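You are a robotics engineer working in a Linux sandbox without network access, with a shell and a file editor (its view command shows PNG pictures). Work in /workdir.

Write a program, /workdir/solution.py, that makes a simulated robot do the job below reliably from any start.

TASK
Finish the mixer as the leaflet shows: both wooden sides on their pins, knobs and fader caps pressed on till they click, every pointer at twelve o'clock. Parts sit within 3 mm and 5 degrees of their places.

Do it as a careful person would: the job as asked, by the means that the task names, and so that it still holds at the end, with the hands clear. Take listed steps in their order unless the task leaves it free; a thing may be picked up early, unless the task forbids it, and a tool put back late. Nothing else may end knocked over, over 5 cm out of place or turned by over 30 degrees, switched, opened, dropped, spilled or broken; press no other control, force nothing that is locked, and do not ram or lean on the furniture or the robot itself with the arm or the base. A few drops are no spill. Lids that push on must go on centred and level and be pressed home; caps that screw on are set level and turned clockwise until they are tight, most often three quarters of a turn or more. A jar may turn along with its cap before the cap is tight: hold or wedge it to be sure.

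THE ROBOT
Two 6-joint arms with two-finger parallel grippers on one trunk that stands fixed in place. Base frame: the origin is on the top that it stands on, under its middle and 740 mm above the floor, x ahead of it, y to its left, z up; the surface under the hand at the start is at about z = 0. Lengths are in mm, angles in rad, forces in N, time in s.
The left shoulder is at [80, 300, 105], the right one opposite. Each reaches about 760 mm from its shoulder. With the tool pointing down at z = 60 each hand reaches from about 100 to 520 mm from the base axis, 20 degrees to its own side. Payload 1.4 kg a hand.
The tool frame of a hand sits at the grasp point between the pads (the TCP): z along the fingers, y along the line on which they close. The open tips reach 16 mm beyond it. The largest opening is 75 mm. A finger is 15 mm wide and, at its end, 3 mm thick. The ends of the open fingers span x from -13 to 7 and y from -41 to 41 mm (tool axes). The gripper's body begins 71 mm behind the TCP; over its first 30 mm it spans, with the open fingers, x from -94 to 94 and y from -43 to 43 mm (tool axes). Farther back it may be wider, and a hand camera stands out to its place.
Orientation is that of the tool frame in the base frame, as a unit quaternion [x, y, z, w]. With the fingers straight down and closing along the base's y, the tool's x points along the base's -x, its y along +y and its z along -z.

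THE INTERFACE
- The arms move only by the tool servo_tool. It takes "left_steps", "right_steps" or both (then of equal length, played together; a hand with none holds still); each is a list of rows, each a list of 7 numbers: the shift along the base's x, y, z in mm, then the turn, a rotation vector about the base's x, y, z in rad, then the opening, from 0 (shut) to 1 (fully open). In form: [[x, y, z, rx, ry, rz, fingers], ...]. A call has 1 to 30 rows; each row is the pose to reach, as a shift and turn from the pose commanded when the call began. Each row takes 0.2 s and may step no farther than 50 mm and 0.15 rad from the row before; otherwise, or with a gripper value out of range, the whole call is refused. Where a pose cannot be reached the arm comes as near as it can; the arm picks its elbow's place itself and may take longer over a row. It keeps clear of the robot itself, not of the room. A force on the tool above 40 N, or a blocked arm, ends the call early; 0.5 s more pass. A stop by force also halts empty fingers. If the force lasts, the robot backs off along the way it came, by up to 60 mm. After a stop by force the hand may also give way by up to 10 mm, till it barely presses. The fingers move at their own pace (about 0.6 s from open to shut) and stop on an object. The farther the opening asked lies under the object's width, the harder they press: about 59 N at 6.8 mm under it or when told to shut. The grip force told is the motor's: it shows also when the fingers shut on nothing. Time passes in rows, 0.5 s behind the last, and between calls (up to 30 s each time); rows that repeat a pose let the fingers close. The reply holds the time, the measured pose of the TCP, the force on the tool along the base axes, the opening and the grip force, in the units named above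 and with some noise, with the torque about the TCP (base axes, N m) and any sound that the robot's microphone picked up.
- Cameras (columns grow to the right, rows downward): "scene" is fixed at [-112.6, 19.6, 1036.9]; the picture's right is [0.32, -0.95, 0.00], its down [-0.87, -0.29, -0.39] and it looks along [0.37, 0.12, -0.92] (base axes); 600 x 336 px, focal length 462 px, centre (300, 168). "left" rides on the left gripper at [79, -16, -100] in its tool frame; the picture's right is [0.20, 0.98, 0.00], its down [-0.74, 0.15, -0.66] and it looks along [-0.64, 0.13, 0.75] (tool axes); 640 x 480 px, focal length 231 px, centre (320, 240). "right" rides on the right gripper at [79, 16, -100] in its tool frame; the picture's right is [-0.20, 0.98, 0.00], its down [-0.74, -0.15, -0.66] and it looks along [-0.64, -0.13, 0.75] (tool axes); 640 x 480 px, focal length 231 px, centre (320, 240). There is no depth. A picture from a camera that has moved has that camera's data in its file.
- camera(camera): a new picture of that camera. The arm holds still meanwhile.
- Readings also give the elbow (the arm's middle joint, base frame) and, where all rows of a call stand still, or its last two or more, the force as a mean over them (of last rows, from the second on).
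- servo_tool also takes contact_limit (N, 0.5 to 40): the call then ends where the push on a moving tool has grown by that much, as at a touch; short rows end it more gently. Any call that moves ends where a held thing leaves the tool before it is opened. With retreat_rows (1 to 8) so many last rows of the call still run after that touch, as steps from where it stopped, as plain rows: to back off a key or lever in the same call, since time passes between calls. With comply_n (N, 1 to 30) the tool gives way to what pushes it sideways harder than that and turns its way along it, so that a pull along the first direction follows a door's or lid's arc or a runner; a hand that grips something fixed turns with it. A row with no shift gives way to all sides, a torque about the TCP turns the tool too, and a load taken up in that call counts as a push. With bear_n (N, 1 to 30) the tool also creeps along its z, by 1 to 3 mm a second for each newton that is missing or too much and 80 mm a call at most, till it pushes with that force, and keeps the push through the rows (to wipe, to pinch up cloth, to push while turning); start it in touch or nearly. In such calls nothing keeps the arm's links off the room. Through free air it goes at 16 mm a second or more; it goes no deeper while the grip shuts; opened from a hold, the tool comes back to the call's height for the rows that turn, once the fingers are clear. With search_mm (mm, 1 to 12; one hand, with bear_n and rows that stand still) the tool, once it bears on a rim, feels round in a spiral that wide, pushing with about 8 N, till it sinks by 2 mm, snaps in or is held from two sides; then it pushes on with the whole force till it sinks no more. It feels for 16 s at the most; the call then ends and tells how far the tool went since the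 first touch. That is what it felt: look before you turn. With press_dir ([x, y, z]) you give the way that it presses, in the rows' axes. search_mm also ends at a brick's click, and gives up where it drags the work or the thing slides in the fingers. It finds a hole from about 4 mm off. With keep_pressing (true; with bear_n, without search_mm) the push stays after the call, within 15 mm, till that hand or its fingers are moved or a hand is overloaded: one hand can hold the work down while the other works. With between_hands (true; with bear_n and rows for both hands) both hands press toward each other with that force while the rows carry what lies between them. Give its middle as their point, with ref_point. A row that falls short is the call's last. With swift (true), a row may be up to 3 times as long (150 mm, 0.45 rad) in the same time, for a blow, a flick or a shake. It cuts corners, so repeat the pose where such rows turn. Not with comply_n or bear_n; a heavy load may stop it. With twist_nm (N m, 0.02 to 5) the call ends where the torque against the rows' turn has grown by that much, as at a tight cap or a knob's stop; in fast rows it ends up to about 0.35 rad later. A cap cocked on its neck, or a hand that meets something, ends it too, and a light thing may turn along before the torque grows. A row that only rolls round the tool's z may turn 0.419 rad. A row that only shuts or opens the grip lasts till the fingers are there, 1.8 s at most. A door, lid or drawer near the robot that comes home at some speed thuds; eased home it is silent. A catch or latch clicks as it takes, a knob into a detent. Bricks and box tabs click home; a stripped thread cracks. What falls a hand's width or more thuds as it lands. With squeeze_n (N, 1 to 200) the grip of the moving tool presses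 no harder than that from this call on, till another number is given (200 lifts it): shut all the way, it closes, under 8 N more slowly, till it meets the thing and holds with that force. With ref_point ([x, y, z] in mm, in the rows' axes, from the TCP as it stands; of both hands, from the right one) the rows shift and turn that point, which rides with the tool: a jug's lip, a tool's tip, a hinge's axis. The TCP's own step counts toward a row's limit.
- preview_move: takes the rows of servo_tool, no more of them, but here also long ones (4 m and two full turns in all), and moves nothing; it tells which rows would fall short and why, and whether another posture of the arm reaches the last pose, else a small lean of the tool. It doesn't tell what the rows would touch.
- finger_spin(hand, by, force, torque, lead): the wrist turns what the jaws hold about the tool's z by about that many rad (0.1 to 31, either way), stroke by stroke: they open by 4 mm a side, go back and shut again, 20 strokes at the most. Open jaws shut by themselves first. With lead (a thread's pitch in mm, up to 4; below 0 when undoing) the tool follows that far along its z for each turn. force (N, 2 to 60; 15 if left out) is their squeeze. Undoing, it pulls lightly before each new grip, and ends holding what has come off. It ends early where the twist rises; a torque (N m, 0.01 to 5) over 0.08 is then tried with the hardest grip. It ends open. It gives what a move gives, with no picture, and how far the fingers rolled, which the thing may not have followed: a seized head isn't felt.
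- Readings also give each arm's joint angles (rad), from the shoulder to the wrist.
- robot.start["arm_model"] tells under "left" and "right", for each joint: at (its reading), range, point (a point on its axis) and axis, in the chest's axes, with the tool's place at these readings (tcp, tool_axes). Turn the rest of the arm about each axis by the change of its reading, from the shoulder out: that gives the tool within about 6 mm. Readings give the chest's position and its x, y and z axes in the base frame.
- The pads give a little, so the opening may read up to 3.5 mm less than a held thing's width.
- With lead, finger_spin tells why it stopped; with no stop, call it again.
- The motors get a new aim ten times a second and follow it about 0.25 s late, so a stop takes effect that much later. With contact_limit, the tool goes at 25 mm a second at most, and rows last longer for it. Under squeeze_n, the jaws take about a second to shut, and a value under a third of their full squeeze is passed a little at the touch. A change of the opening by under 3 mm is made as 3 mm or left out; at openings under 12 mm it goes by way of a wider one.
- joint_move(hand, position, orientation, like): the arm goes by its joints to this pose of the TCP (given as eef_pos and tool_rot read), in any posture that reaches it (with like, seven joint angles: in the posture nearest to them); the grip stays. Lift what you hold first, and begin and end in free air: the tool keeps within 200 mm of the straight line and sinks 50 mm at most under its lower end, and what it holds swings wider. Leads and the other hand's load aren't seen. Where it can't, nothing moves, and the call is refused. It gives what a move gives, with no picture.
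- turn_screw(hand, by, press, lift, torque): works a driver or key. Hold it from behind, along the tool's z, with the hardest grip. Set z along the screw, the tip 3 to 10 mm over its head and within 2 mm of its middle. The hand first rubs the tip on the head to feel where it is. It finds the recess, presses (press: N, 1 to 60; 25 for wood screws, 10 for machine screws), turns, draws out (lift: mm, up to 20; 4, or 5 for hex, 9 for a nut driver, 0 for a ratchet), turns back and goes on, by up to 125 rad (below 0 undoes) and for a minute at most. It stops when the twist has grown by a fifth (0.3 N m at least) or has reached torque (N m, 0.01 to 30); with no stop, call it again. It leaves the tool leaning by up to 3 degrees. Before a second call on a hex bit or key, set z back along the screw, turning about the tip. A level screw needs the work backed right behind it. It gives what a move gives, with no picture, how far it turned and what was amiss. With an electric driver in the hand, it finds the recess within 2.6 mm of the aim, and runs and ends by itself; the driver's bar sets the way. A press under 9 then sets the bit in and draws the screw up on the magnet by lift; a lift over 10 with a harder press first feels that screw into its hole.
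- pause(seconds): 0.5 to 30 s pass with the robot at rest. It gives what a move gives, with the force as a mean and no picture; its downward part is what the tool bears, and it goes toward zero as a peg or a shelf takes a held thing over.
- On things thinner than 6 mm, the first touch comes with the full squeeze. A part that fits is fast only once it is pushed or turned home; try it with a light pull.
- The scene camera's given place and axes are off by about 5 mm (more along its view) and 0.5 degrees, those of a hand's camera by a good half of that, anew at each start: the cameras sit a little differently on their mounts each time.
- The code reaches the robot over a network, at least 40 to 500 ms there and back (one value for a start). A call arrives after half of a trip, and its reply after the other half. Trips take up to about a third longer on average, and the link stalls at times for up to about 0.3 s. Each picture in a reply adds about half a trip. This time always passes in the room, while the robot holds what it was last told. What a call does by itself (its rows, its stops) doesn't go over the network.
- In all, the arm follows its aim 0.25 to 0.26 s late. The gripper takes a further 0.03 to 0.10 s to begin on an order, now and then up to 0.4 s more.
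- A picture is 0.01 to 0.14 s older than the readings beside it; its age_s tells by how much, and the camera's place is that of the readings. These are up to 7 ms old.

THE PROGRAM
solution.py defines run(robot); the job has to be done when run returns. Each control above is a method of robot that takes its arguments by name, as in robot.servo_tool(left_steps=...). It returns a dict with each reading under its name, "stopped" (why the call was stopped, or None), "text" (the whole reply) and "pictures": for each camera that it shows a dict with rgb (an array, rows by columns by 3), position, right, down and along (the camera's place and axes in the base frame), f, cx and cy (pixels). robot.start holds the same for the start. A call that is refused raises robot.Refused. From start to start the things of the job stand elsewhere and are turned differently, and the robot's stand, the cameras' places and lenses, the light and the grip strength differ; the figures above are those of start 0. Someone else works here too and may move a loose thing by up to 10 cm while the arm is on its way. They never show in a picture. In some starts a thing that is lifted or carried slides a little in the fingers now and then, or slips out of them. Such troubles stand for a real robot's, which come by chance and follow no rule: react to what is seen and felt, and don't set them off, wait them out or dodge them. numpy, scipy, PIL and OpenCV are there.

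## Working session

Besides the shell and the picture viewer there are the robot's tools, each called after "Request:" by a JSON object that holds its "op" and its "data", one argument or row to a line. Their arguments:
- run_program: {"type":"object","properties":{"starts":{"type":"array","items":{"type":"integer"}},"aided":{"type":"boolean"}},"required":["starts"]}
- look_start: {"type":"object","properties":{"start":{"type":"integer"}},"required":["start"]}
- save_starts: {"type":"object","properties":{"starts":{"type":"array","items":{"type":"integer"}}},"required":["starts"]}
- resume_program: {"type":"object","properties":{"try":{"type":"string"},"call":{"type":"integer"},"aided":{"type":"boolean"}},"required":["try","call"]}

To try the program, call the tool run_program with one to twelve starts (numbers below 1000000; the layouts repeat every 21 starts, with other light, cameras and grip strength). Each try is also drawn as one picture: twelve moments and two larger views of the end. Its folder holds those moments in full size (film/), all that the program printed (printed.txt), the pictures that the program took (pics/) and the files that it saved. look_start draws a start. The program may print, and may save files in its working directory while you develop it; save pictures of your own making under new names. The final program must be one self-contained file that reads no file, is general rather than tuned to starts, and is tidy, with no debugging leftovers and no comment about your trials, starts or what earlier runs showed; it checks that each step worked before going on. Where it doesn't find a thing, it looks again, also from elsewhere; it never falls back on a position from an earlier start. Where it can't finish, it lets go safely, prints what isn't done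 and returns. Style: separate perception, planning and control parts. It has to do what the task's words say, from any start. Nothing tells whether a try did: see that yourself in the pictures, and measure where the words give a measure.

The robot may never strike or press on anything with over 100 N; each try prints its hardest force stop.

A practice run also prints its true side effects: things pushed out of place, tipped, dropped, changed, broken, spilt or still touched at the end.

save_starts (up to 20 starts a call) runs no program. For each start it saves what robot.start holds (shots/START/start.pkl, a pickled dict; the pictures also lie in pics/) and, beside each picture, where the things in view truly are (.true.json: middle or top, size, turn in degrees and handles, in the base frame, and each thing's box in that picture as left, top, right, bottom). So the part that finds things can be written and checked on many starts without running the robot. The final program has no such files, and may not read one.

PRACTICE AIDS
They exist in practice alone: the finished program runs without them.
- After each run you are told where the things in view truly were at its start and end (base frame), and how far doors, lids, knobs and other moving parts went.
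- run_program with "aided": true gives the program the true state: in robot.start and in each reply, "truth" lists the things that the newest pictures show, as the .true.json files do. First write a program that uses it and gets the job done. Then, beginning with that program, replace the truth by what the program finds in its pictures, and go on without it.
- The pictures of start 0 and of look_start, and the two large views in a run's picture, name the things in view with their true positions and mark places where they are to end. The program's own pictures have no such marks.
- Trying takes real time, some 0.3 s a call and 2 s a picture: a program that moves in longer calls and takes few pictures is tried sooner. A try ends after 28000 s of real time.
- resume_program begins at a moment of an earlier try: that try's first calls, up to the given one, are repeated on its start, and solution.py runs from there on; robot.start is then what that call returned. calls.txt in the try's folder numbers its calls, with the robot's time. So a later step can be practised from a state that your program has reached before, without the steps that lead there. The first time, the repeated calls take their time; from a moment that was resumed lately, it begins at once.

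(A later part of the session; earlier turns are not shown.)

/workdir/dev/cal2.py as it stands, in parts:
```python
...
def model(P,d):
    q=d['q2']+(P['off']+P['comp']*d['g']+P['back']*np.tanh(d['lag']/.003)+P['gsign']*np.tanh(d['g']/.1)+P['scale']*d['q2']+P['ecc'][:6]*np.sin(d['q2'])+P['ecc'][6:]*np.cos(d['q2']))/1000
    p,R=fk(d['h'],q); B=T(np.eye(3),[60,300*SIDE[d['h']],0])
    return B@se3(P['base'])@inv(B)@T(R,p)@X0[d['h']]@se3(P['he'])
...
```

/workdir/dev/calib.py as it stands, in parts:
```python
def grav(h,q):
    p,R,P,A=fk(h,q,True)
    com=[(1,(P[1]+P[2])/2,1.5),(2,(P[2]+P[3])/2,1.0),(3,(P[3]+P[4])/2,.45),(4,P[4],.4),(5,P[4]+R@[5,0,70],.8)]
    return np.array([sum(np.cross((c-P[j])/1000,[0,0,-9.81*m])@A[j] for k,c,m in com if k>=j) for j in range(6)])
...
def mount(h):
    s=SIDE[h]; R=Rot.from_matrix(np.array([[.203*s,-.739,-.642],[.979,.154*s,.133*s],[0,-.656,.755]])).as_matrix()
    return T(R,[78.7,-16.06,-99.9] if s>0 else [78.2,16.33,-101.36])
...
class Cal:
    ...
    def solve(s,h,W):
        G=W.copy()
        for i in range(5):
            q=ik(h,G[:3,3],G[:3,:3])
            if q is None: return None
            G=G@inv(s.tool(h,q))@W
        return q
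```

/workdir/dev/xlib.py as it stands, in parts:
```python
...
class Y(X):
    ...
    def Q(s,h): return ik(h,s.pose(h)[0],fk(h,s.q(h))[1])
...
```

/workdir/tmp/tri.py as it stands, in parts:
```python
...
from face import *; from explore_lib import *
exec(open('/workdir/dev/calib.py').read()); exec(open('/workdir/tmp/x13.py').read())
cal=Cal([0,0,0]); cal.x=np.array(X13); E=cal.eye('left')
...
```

View /workdir/tmp/a.png

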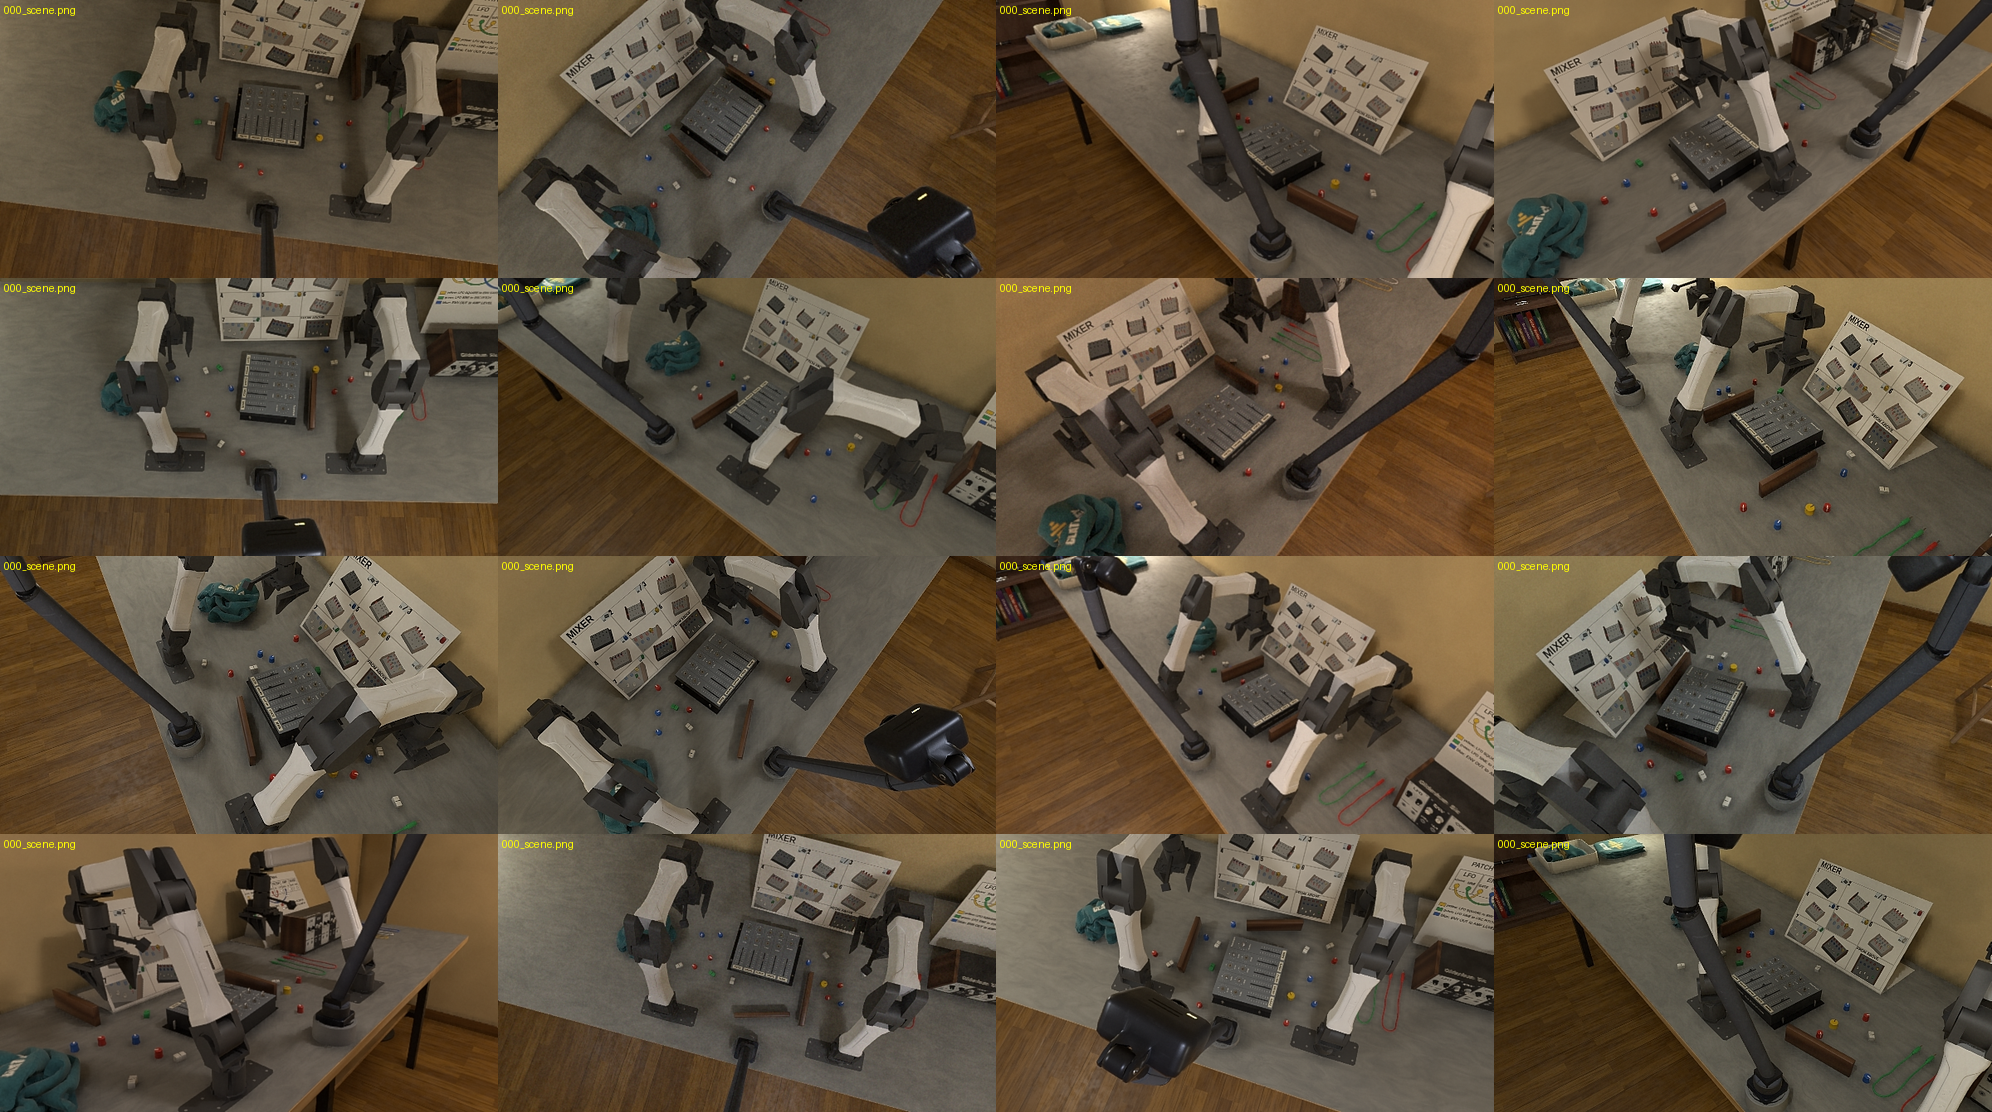

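```bash
mkdir -p /workdir/src; cd /workdir/src
cat > a_geometry.py <<'E'
"""Finish the mixer: both wooden sides, then the knobs, then the fader caps.

The print on the mixer's faceplate is the measuring standard. The hand cameras
calibrate the arms against it, and each part is lined up with its pin, shaft or
lever in a picture that shows both the held part and that print.

Lengths are in mm and angles in rad. A pose is a 4 x 4 matrix; most functions
take stacks of them. Sections: geometry, robot model, job model, perception,
planning, control, the job.
"""
import itertools
from dataclasses import dataclass

import cv2
import numpy as np
from scipy import ndimage
from scipy.optimize import linear_sum_assignment
from scipy.spatial import cKDTree
from scipy.spatial.transform import Rotation

X, Y, Z = 0, 1, 2
rad = np.radians


# =============================================================================
# Geometry
# =============================================================================

def shift(x=0.0, y=0.0, z=0.0):
    x, y, z = np.broadcast_arrays(x, y, z)
    pose = np.zeros(x.shape + (4, 4)) + np.eye(4)
    pose[..., X, 3], pose[..., Y, 3], pose[..., Z, 3] = x, y, z
    return pose


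def turn(axis, angle):
    pose = np.zeros(np.shape(angle) + (4, 4)) + np.eye(4)
    i, j = (axis + 1) % 3, (axis + 2) % 3
    pose[..., i, i] = pose[..., j, j] = np.cos(angle)
    pose[..., j, i], pose[..., i, j] = np.sin(angle), -np.sin(angle)
    return pose


def make_pose(rotation, position):
    pose = shift(*np.moveaxis(np.asarray(position, float), -1, 0))
    pose[..., :3, :3] = rotation
    return pose


def invert(pose):
    back = np.swapaxes(pose[..., :3, :3], -1, -2)
    return make_pose(back, -(back @ pose[..., :3, 3:])[..., 0])


def apply(pose, points):
    """Points (n x 3) moved by a pose, or by each of a stack of poses."""
    return np.asarray(points) @ np.swapaxes(pose[..., :3, :3], -1, -2) + pose[..., None, :3, 3]


def from_twist(twist):
    """The pose of a rotation vector followed by a shift (six numbers)."""
    twist = np.array(twist, float)
    return make_pose(Rotation.from_rotvec(twist[..., :3]).as_matrix(), twist[..., 3:])


def to_twist(pose):
    rotation = Rotation.from_matrix(pose[..., :3, :3]).as_rotvec()
    return np.concatenate([rotation, pose[..., :3, 3]], -1)


def wrap(angle, period=2 * np.pi):
    return (angle + period / 2) % period - period / 2


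def yaw_of(pose):
    return np.arctan2(pose[..., Y, X], pose[..., X, X])


def norm(vectors):
    return np.linalg.norm(vectors, axis=-1)


def ring(radius, z, count=40):
    angles = np.arange(count) * 2 * np.pi / count
    return np.c_[radius * np.cos(angles), radius * np.sin(angles), np.full(count, z)]


def rectangle(half_x, half_y, z):
    return np.array([[half_x, half_y, z], [-half_x, half_y, z],
                     [-half_x, -half_y, z], [half_x, -half_y, z]], float)


def lattice(*axes):
    """Every combination of the given values, one per row."""
    return np.stack(np.meshgrid(*axes, indexing="ij"), -1).reshape(-1, len(axes)).astype(float)

E
cat > b_robot.py <<'E'

# =============================================================================
# Robot model
# =============================================================================

SIDES = {"left": 1, "right": -1}
JOINT_LOW = np.array([-2.583, -1.536, 0.30, -1.536, -1.536, -2.059])
JOINT_HIGH = np.array([2.583, 2.059, 3.054, 1.536, 1.536, 2.059])
SHOULDER_OUT, UPPER_ARM, FOREARM, WRIST_LINK = 20.0, 264.0, (245.0, 60.0), 74.0
DOWN = turn(Y, np.pi)
FLANGE = shift(-44.0, 0, -166.3) @ DOWN
LINK_WEIGHTS = ((1, (0, 0, 132), 14.7), (2, (122, 0, 30), 9.8), (3, (0, 0, -37), 4.4),
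                (4, (0, 0, 0), 3.9), (5, (-5, 0, -70), 7.8))    # link, centre, N
FULL_OPENING = 75.0
FINGERTIP = 16.0
FINGER_SECTIONS = ((16, -7, 3), (-10, -28, 7), (-30, -46, 16), (-52, -68, 25),
                   (-70, -94, 25))                              # z, back edge x, thickness
FINGER_FRONT = 6.0


def arm_base(side):
    return shift(60.0, 300.0 * side, 105.0)


def link_frames(q):
    """The frames of the six links and of the tool, relative to the arm's base."""
    q = np.moveaxis(np.asarray(q, float), -1, 0)
    steps = (turn(Z, q[0]), shift(SHOULDER_OUT) @ turn(Y, q[1]),
             shift(z=UPPER_ARM) @ turn(Y, q[2] - np.pi / 2),
             shift(FOREARM[0], 0, FOREARM[1]) @ turn(Y, q[3] - np.pi / 2),
             shift(z=-WRIST_LINK) @ turn(X, q[4]), turn(Z, q[5]), FLANGE)
    return list(itertools.accumulate(steps, np.matmul))


def forward(q):
    return link_frames(q)[-1]


def inverse(tool):
    """Joint angles for a tool pose relative to the arm's base; NaN if out of reach."""
    wrist = tool @ invert(FLANGE)
    x, y, z = np.moveaxis(wrist[..., :3, 3], -1, 0)
    swing = np.arctan2(y, x)
    rest = turn(Z, -swing) @ wrist
    pitch = np.arctan2(rest[..., 0, 2], rest[..., 2, 2])
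    lean = -np.arcsin(np.clip(rest[..., 1, 2], -1, 1))
    roll = np.arctan2(rest[..., 1, 0], rest[..., 1, 1])
    out = np.hypot(x, y) - SHOULDER_OUT + WRIST_LINK * np.sin(pitch)
    up = z + WRIST_LINK * np.cos(pitch)
    forearm = np.hypot(*FOREARM)
    cosine = (out ** 2 + up ** 2 - UPPER_ARM ** 2 - forearm ** 2) / (2 * UPPER_ARM * forearm)
    bend = np.arccos(np.where(abs(cosine) < 1, cosine, np.nan))
    shoulder = np.arctan2(out, up) - np.arctan2(forearm * np.sin(bend), UPPER_ARM + forearm * np.cos(bend))
    elbow = bend + np.arctan2(FOREARM[1], FOREARM[0])
    return np.stack([swing, shoulder, elbow, pitch + np.pi - shoulder - elbow, lean, roll], -1)


def joint_margin(q):
    """How far the joints are from their nearest limit; negative if out of reach."""
    return np.nan_to_num(np.minimum(q - JOINT_LOW, JOINT_HIGH - q).min(-1), nan=-1.0)


def gravity_torques(q):
    frames = link_frames(q)
    torques = np.zeros(np.shape(q))
    for link, centre, weight in LINK_WEIGHTS:
        point = apply(frames[link], [centre])[..., 0, :]
        for joint, axis in enumerate((Z, Y, Y, Y, X, Z)[:link + 1]):
            arm, along = point - frames[joint][..., :3, 3], frames[joint][..., :3, axis]
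            torques[..., joint] += weight * (arm[..., X] * along[..., Y] - arm[..., Y] * along[..., X]) / 1000
    return torques


def tool_attitude(heading, pitch=0.0):
    """Fingers down with the camera looking along the heading, then pitched forward."""
    return turn(Z, heading) @ turn(Y, -np.asarray(pitch)) @ DOWN


def camera_mount(side):
    axes = np.array([[0.203 * side, -0.739, -0.642], [0.979, 0.154 * side, 0.133 * side], [0, -0.656, 0.755]])
    return make_pose(Rotation.from_matrix(axes).as_matrix(), [78.5, -16.2 * side, -100.5])


def finger_corners(opening, side):
    """Corners of one finger in the tool frame, four for each cross-section."""
    return np.array([[(x, side * (opening / 2 + t), z) for x in (back, FINGER_FRONT) for t in (0, thick)]
                     for z, back, thick in FINGER_SECTIONS], float)


def hand_points(opening, side):
    """Points on the hand's surface in the tool frame, for collision checks."""
    points = []
    for finger in SIDES.values():
        corners = finger_corners(opening, finger)
        points += [np.linspace(a, b, 4, endpoint=False).reshape(-1, 3) for a, b in zip(corners, corners[1:])]
    half = max(43.0, opening / 2 + 25)
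    points.append(lattice(np.linspace(-94, 6, 6), np.linspace(-half, half, 5), [-71]))
    points.append(lattice([-94, -44, 6], [-half, half], [-101]))
    points.append(lattice([66, 100], np.array([-15, 15]) - 16 * side, [-95, -128]))
    points += [ring(32, z, 8) + [-44, 0, 0] for z in (-135, -170)]
    return np.vstack(points)


def wrist_points(q):
    """Points around the wrist motors and under the forearm, relative to the arm's base."""
    frames = link_frames(q)
    return np.concatenate([apply(frames[3], lattice([-40, 72], [-35, 35], [-100, -35, 30])),
                           apply(frames[2], lattice([90, 150, 210], [-35, 35], [25]))], -2)


class Calibration:
    """Kalman filter for where the arms and the mixer truly are.

    For each arm the state holds the pose of its base, joint offsets, joint sag
    under gravity and the pose of the camera on its mount. The mixer's x, y and
    yaw come last.
    """

    ARM_SPREAD = np.r_[[0.02] * 3, [5.0] * 3, 0.02, 0.02, 0.02, 0.03, 0.04, 0.03,
                       0, 0.0015, 0.002, 0.005, 0.015, 0, [0.006] * 3, 2.0, 2.0, 3.5]
    SIZE = len(ARM_SPREAD)
    JOINT_NOISE = np.array([1.5, 1.0, 1.0, 1.2, 1.2, 1.2]) * 1e-3

    def __init__(self):
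        self.state = np.zeros(2 * self.SIZE + 3)
        self.covariance = np.diag(np.r_[self.ARM_SPREAD, self.ARM_SPREAD, 0, 0, 0] ** 2)

    def _first(self, side):
        return 0 if side > 0 else self.SIZE

    def _arm(self, side, state=None):
        state = self.state if state is None else state
        return np.split(state[..., self._first(side):self._first(side) + self.SIZE], 4, -1)

    def base(self, side):
        return arm_base(side) @ from_twist(self._arm(side)[0])

    def tool(self, side, q, state=None):
        """The true tool pose at these joint readings."""
        base, offsets, sag, _ = self._arm(side, state)
        return arm_base(side) @ from_twist(base) @ forward(q + offsets + sag * gravity_torques(q))

    def eye(self, side, state=None):
        """The camera's pose in the tool frame."""
        return camera_mount(side) @ from_twist(self._arm(side, state)[3])

    def camera(self, side, q, state=None):
        return self.tool(side, q, state) @ self.eye(side, state)

    def face(self, state=None):
        """The pose of the mixer's faceplate."""
        x, y, yaw = np.moveaxis((self.state if state is None else state)[..., -3:], -1, 0)
        return shift(x, y, FACE_HEIGHT) @ turn(Z, yaw)

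    def joints(self, side, tool):
        """The joint readings at which the tool truly has this pose."""
        _, offsets, sag, _ = self._arm(side)
        unsagged = inverse(invert(self.base(side)) @ tool) - offsets
        return unsagged - sag * gravity_torques(unsagged - sag * gravity_torques(unsagged))

    def set_mixer(self, pose):
        """Forget where the mixer was, and start from this rough pose."""
        self.state[-3:] = pose[X, 3], pose[Y, 3], yaw_of(pose)
        self.covariance[-3:] = self.covariance[:, -3:] = 0
        self.covariance[-3:, -3:] = np.diag([30.0, 30.0, 0.2]) ** 2

    def update(self, side, q, seen, seen_covariance):
        """Take in the faceplate's pose as a camera saw it; returns that pose, refined."""
        self.covariance[-3:, -3:] += np.diag([0.15, 0.15, 0.0005]) ** 2
        state, step = self.state, 1e-5
        for _ in range(3):
            states = np.vstack([state, state + step * np.eye(len(state))])
            errors = to_twist(invert(self.camera(side, q, states)) @ self.face(states) @ invert(seen))
            slope = (errors[1:] - errors[0]).T / step
            by_joint = slope[:, self._first(side) + 6:self._first(side) + 12] * self.JOINT_NOISE
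            spread = slope @ self.covariance @ slope.T + by_joint @ by_joint.T + seen_covariance
            surprise = np.linalg.solve(spread, errors[0] + slope @ (self.state - state))
            state = self.state - self.covariance @ slope.T @ surprise
        gain = self.covariance @ slope.T
        self.state, self.covariance = state, self.covariance - gain @ np.linalg.solve(spread, gain.T)
        return from_twist(seen_covariance @ surprise) @ seen

E
cat > c_job.py <<'E'

# =============================================================================
# Job model. The faceplate frame has x to the right, y toward twelve o'clock
# and z up. A part's frame lies in the middle of its underside; a knob's pointer
# and the long edges of caps and sides run along y.
# =============================================================================

FACE_HEIGHT = 48.0
FACE_HALF = (105.0, 95.0)
CHANNELS = (-82.0, -42.0, -2.0, 38.0, 80.0)
KNOB_ROWS = {"red": [(x, 68.0) for x in CHANNELS[:4]], "blue": [(x, 26.0) for x in CHANNELS[:4]],
             "yellow": [(CHANNELS[4], 47.0)]}


def printed_marks():
    """Centres of the ticks beside the faders and of the dots around the shafts."""
    marks = [(x + side * 10.5, -73 + 7.5 * k) for x in CHANNELS for side in (-1, 1) for k in range(9)]
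    for colour, shafts in KNOB_ROWS.items():
        radius = 16.5 if colour == "yellow" else 13.5
        marks += [(x + radius * np.sin(a), y + radius * np.cos(a))
                  for x, y in shafts for a in rad(27) * np.arange(-5, 6)]
    return np.c_[marks, np.zeros(len(marks))]


MARKS = printed_marks()

E
cat > d_percep.py <<'E'

# =============================================================================
# Perception
# =============================================================================

class View:
    """One picture of a hand camera, with the arm's state when it was taken."""

    def __init__(self, picture, side, q, opening):
        self.rgb, self.focal = picture["rgb"], picture["f"]
        self.centre = np.array([picture["cx"], picture["cy"]], float)
        self.size = np.array(self.rgb.shape[1::-1])
        self.side, self.q, self.opening = side, q, opening
        self.pose = None

    def pixels(self, points):
        """Where points of the camera frame show."""
        return points[..., :2] / np.maximum(points[..., 2:], 1.0) * self.focal + self.centre

    def project(self, points):
        """Where points of the base frame show."""
        return self.pixels(apply(invert(self.pose), points))

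    def on_level(self, pixels, z):
        """Where the rays through these pixels meet a horizontal plane."""
        rays = np.c_[(pixels - self.centre) / self.focal, np.ones(len(pixels))] @ self.pose[:3, :3].T
        return self.pose[:3, 3] + rays * ((z - self.pose[Z, 3]) / np.minimum(rays[:, 2:], -1e-3))


def bright_spots(view):
    """Centres of small bright marks, as directions in the camera frame."""
    grey = view.rgb.astype(np.float32).mean(2)
    ground = cv2.medianBlur(grey.astype(np.uint8), 11).astype(np.float32)
    rise = np.clip(grey - ground, 0, None)
    count, labels, stats, _ = cv2.connectedComponentsWithStats((rise > np.maximum(10, 0.2 * ground)).astype(np.uint8))
    grown = np.where(labels > 0, labels, cv2.dilate(labels.astype(np.float32), np.ones((3, 3))).astype(int)).ravel()
    rows, columns = np.indices(grey.shape) + 0.5
    mass = np.bincount(grown, rise.ravel(), count) + 1e-9
    centres = np.stack([np.bincount(grown, (rise * c).ravel(), count) / mass for c in (columns, rows)], 1)
    whole = (stats[:, :2] > 0).all(1) & (stats[:, :2] + stats[:, 2:4] < view.size).all(1)
    return (centres[whole & (stats[:, 4] <= 110)] - view.centre) / view.focal


@dataclass
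class FaceFix:
    """The faceplate's pose in a camera's frame; the score counts the marks that fit."""
    pose: np.ndarray
    covariance: np.ndarray = None
    score: float = 0.0


def lock_on_marks(pose, spots, focal):
    """Refine the faceplate's pose by pairing its marks with the nearest bright spots."""
    for reach in (3, 3, 3, 2.5, 2, 1.5, 1, 0.5, 0.5):
        points = apply(pose, MARKS)
        depth = np.maximum(points[:, Z], 1.0)
        expected = points[:, :2] / depth[:, None]
        distance, nearest = spots.query(expected)
        limit = np.maximum(reach / depth, 0.7 / focal)
        paired = (distance < limit) & (depth > 30)
        if paired.sum() < 10:
            return FaceFix(pose)
        (x, y), near, zero = expected[paired].T, 1 / depth[paired], np.zeros(paired.sum())
        weight = np.tile(1 / np.hypot(1, 3 * distance[paired] / limit[paired]), 2)
        slope = np.r_[np.c_[-x * y, 1 + x * x, -y, near, zero, -x * near],
                      np.c_[-1 - y * y, x * y, x, zero, near, -y * near]] * weight[:, None]
        error = (spots.data[nearest[paired]] - expected[paired]).T.ravel() * weight
        information = slope.T @ slope + 1e-12 * np.eye(6)
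        pose = from_twist(np.linalg.solve(information, slope.T @ error)) @ pose
    score = np.exp(-(distance[paired] * focal / 0.4) ** 2).sum()
    return FaceFix(pose, np.linalg.inv(information) * (0.4 / focal) ** 2, score)


def track_face(view, face):
    """The faceplate's pose, given that it is within about 3 mm of where it is expected."""
    return lock_on_marks(invert(view.pose) @ face, cKDTree(bright_spots(view)), view.focal)


def search_face(view, face, reach, yaws, tilts):
    """The faceplate's pose, by a vote over shifts, turns and camera tilts about the expected one."""
    spots = cKDTree(bright_spots(view))
    pixels = spots.data * view.focal + view.centre
    expected_camera, guesses = view.pose, []
    for about_x, about_y in itertools.product(tilts, tilts):
        view.pose = expected_camera @ from_twist([about_x, about_y, 0, 0, 0, 0])
        found = view.on_level(pixels, FACE_HEIGHT)[:, :2] - face[:2, 3]
        found = found[norm(found) < reach + 130]
        for yaw in yaw_of(face) + yaws:
            cells = ((found[:, None] - apply(turn(Z, yaw), MARKS)[:, :2]).reshape(-1, 2) + reach) / 2
            cells = cells[((cells >= 0) & (cells < reach)).all(1)].astype(int)
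            votes = np.bincount(cells @ [reach, 1], minlength=reach ** 2).reshape(reach, reach).astype(np.float32)
            votes = cv2.GaussianBlur(votes, (0, 0), 0.7) - cv2.GaussianBlur(votes, (0, 0), 3)
            for _ in range(2):
                i, j = np.unravel_index(votes.argmax(), votes.shape)
                place = face[:3, 3] + [2 * i + 1 - reach, 2 * j + 1 - reach, 0]
                guesses.append((votes[i, j], invert(view.pose) @ shift(*place) @ turn(Z, yaw)))
                votes[max(i - 2, 0):i + 3, max(j - 2, 0):j + 3] = 0
    view.pose = expected_camera
    guesses.sort(key=lambda guess: -guess[0])
    return max((lock_on_marks(pose, spots, view.focal) for _, pose in guesses[:30]), key=lambda fix: fix.score)

E
cat > f_control.py <<'E'

# =============================================================================
# Control
# =============================================================================

class Fault(Exception):
    """A step did not go as planned."""


class Arm:
    """One arm: its latest readings and the pose that it was last told to take."""

    ROW_SHIFT, ROW_TURN, ROWS_PER_CALL = 46.0, 0.14, 30
    FRICTION_BAND = np.array([7, 13, -11, 8, -9, 8]) * 1e-3

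    def __init__(self, robot, name, calibration):
        self.robot, self.name, self.side, self.calibration = robot, name, SIDES[name], calibration
        self._read(robot.start)
        self.aim, self.grip = forward(self.q), self.opening

    def _read(self, reply):
        a = reply[f"{self.name}_joint angles"]
        tool = forward([-self.side * a[0], a[1], a[3], a[4], self.side * (a[5] - np.pi / 2), self.side * a[6]])
        tool[:3, 3] = np.array(reply[f"{self.name}_eef_pos"]) - arm_base(self.side)[:3, 3]
        self.q = inverse(tool)
        self.opening = reply[f"{self.name}_opening"]
        self.push = reply[f"{self.name}_wrist_force"][Z]

    @property
    def tool(self):
        return self.calibration.tool(self.side, self.q)

    def joints(self, tool):
        return self.calibration.joints(self.side, tool)

    def _rows(self, waypoints):
        """Tool poses through the waypoints, by straight lines in joint space, one for each row."""
        last, poses = inverse(self.aim), []
        for q in waypoints:
            for count in itertools.count(1):
                line = forward(np.linspace(last, q, count + 1))
                steps = to_twist(invert(line[:-1]) @ line[1:])
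                if norm(steps[:, :3]).max() < self.ROW_TURN and norm(steps[:, 3:]).max() < self.ROW_SHIFT:
                    break
            last = q
            poses += list(line[1:])
        return np.array(poses)

    def move(self, waypoints, grip=None):
        """Run through joint waypoints. Returns what was heard on the way."""
        waypoints = np.atleast_2d(waypoints)
        if joint_margin(waypoints).min() < -0.02:
            raise Fault("a pose is out of reach")
        self.grip = self.grip if grip is None else grip
        poses, heard = self._rows(np.clip(waypoints, JOINT_LOW, JOINT_HIGH)), ""
        for first in range(0, len(poses), self.ROWS_PER_CALL):
            chunk = poses[first:first + self.ROWS_PER_CALL]
            turns = Rotation.from_matrix(chunk[:, :3, :3] @ self.aim[:3, :3].T).as_rotvec()
            rows = np.c_[chunk[:, :3, 3] - self.aim[:3, 3], turns, np.full(len(chunk), self.grip / FULL_OPENING)]
            reply = self.robot.servo_tool(**{f"{self.name}_steps": rows.tolist()})
            self._read(reply)
            self.aim = chunk[-1]
            heard += reply.get("heard") or ""
            if reply["stopped"] or "out of reach" in reply["text"]:
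                self.aim = forward(self.q)
                raise Fault(reply["stopped"] or "the arm fell short")
        return heard

    def shaken(self, path, strengths):
        """A joint path with a to-and-fro on top that keeps the joints from sticking."""
        signs = (-1.0) ** np.arange(len(strengths))
        path = np.broadcast_to(path, (len(strengths), 6))
        shaken = path + (signs * strengths)[:, None] * self.FRICTION_BAND
        return np.vstack([np.clip(shaken, JOINT_LOW, JOINT_HIGH), path[-1]])

    def settle(self, waypoints, grip=None):
        """Move, then let a fading shake bring the joints to the middle of their friction and play."""
        waypoints = np.atleast_2d(waypoints)
        self.move(np.vstack([waypoints, self.shaken(waypoints[-1], np.linspace(3, 0.5, 12))]), grip)

    def look(self):
        view = View(self.robot.camera(camera=self.name)["pictures"][self.name], self.side, self.q, self.opening)
        view.pose = self.calibration.camera(self.side, self.q)
        return view

E
cat > /workdir/dev/s1.py <<'E'
import pickle,time
np.set_printoptions(precision=2,suppress=True,linewidth=150)
def view_pose(side,target,heading,pitch,dist):
    A=tool_attitude(heading,pitch); C=A@camera_mount(side); ray=C[...,:3,:3]@np.array([0,-.485,.875])
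    A[...,:3,3]=target-dist[...,None]*ray-C[...,:3,3]; return A
def run(robot):
    cal=Calibration(); arms=[Arm(robot,n,cal) for n in SIDES]; views=[]; tr=[t for t in robot.start['truth'] if t['name']=='mixer'][0]
    truth={}
    ring_q=lambda sw,r,z,p: inverse(turn(Z,sw)@shift(r,0,z-105)@tool_attitude(0,p))
    park=lambda a: ring_q(a.side*.6,220,230,rad(25))
    def snap(a,tag):
        r=robot.camera(camera=a.name); v=View(r['pictures'][a.name],a.side,a.q,a.opening); v.pose=cal.camera(a.side,a.q)
        for t in r['truth']: truth[(t['name'],tuple(t['centre']))]=t
        views.append((tag,r['pictures'][a.name],a.side,a.q,a.opening)); return v
    try:
        for a in arms: a.move([ring_q(a.q[0],290,300,rad(30)),park(a)],grip=0)
        cal.set_mixer(shift(*tr['centre'])@turn(Z,rad(tr['yaw'])))
        for a in arms:
            for sw in rad([90,60,30,0,-30,-60,-90]): a.settle(ring_q(sw*a.side,290,300,rad(30))); snap(a,'high')
            for sw in rad([-90,-54,-18,18,54,90]): a.settle(ring_q(sw*a.side,200,165,rad(8))); snap(a,'low')
            c=cal.face()[:3,3]; b=c-arm_base(a.side)[:3,3]; az=np.arctan2(b[1],b[0])
            G=lattice(rad([-80,-40,0,40,80]),rad([0,15,30,50]),[190,240,300],[-50,0,50],[-50,0,50])
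            P=view_pose(a.side,c+np.c_[G[:,3:],0*G[:,0]],az+G[:,0],G[:,1],G[:,2]); Q=a.joints(P)
            okk=(joint_margin(Q)>.12)&((G[:,2]<250)|(G[:,1]>.6)); G,Q=G[okk],Q[okk]; print(a.name,len(Q))
            if len(Q):
                ch=[np.argmin(abs(G[:,0])*100+G[:,1]*100+G[:,2]+norm(G[:,3:]))]
                for i in range(7): ch.append(np.argmax(norm((Q[:,None]-Q[ch])*[2,1,1,1,1,.5]).min(1)))
                ch=[ch[0]]+sorted(ch[1:],key=lambda i:Q[i,5])
                for n,i in enumerate(ch):
                    a.settle(Q[i]); v=snap(a,'cal'); t=time.process_time()
                    fix=track_face(v,cal.face()) if n else FaceFix(None); s0=fix.score
                    if fix.score<60: fix=search_face(v,cal.face(),40,rad(np.arange(-6,7,2)),rad([-5,-2.5,0,2.5,5]))
                    e=to_twist(invert(cal.face())@v.pose@fix.pose)
                    print(G[i],round(s0),round(fix.score),e*[1e3,1e3,1e3,1,1,1],round(time.process_time()-t,2))
                    if fix.score>20: cal.update(a.side,a.q,fix.pose,fix.covariance)
            a.move(park(a))
    finally: pickle.dump((views,list(truth.values()),cal.state,cal.covariance),open('survey.pkl','wb'))
E
cd /workdir; cat src/[a-f]_*.py dev/s1.py > solution.py; python3 - <<'E'
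exec(open('/workdir/solution.py').read()); import sys; sys.path.insert(0,'dev'); import explore_lib as L
exec(open('dev/calib.py').read().replace('fk(','L.fk(').split('def se3')[0])
q=np.array([.3,.4,1.4,1.1,.2,.5]); print(arm_base(1)@forward(q),L.fk('left',q),inverse(forward(q)),gravity_torques(q),grav('left',q))
ring_q=lambda sw,r,z,p: inverse(turn(Z,sw)@shift(r,0,z-105)@tool_attitude(0,p))
print(ring_q(0,290,300,rad(30)),ring_q(0,200,165,rad(8)),ring_q(0,220,230,rad(25)))
E
```

```text
[[ -0.653  -0.739   0.165 433.933]
 [ -0.694   0.672   0.259 428.614]
 [ -0.302   0.055  -0.952 107.516]
 [  0.      0.      0.      1.   ]] (array([433.933, 428.614, 107.516]), array([[-0.653, -0.739,  0.165],
       [-0.694,  0.672,  0.259],
       [-0.302,  0.055, -0.952]])) [0.3 0.4 1.4 1.1 0.2 0.5] [ 0.     9.052  5.634  0.342 -0.088  0.002] [ 0.     9.093  5.664  0.344 -0.088  0.002]
[ 0.    -0.023  1.141  1.5   -0.     0.   ] [ 0.    -0.221  1.846  1.376 -0.     0.   ] [ 0.    -0.338  1.687  1.356 -0.     0.   ]
```

```bash
cd /workdir; ls; ls src dev runs tmp; wc -l src/*.py dev/*.py solution.py
```

```text
dev
pics
runs
shots
solution.py
src
start0
tmp
dev:
ba.py
ba2.py
cal1.py
cal2.py
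calib.py
cam.py
e2.py
e3.py
e4.py
explore_lib.py
face.py
fit.py
kin0.py
meas.py
mont.py
ov.py
poses6.py
s1.py
t_cal.py
xlib.py

runs:
003_start5
004_start0
005_start13
006_start13
007_start0
007_start13
008_start13
009_start13
010_start0
010_start13
011_start0
011_start13
011_start7
012_start13

src:
a_geometry.py
b_robot.py
c_job.py
d_percep.py
f_control.py

tmp:
a.png
b.png
b1.py
b2.py
ba.pkl
ba2.pkl
cal_005_start13.pkl
f1.py
k1.py
l1.py
l2.py
lay.py
layouts.pkl
m0.png
m1.png
montage.py
o1.py
o2.py
p6.pkl
s0.png
tab.py
tab2.py
tri.py
x13.py
   96 src/a_geometry.py
  182 src/b_robot.py
   26 src/c_job.py
  101 src/d_percep.py
   85 src/f_control.py
   63 dev/ba.py
   36 dev/ba2.py
   20 dev/cal1.py
   41 dev/cal2.py
   41 dev/calib.py
    9 dev/cam.py
   29 dev/e2.py
   35 dev/e3.py
   29 dev/e4.py
   67 dev/explore_lib.py
   61 dev/face.py
   21 dev/fit.py
   22 dev/kin0.py
   28 dev/meas.py
   18 dev/mont.py
   19 dev/ov.py
    9 dev/poses6.py
   37 dev/s1.py
   10 dev/t_cal.py
   87 dev/xlib.py
  527 solution.py
 1699 total
```

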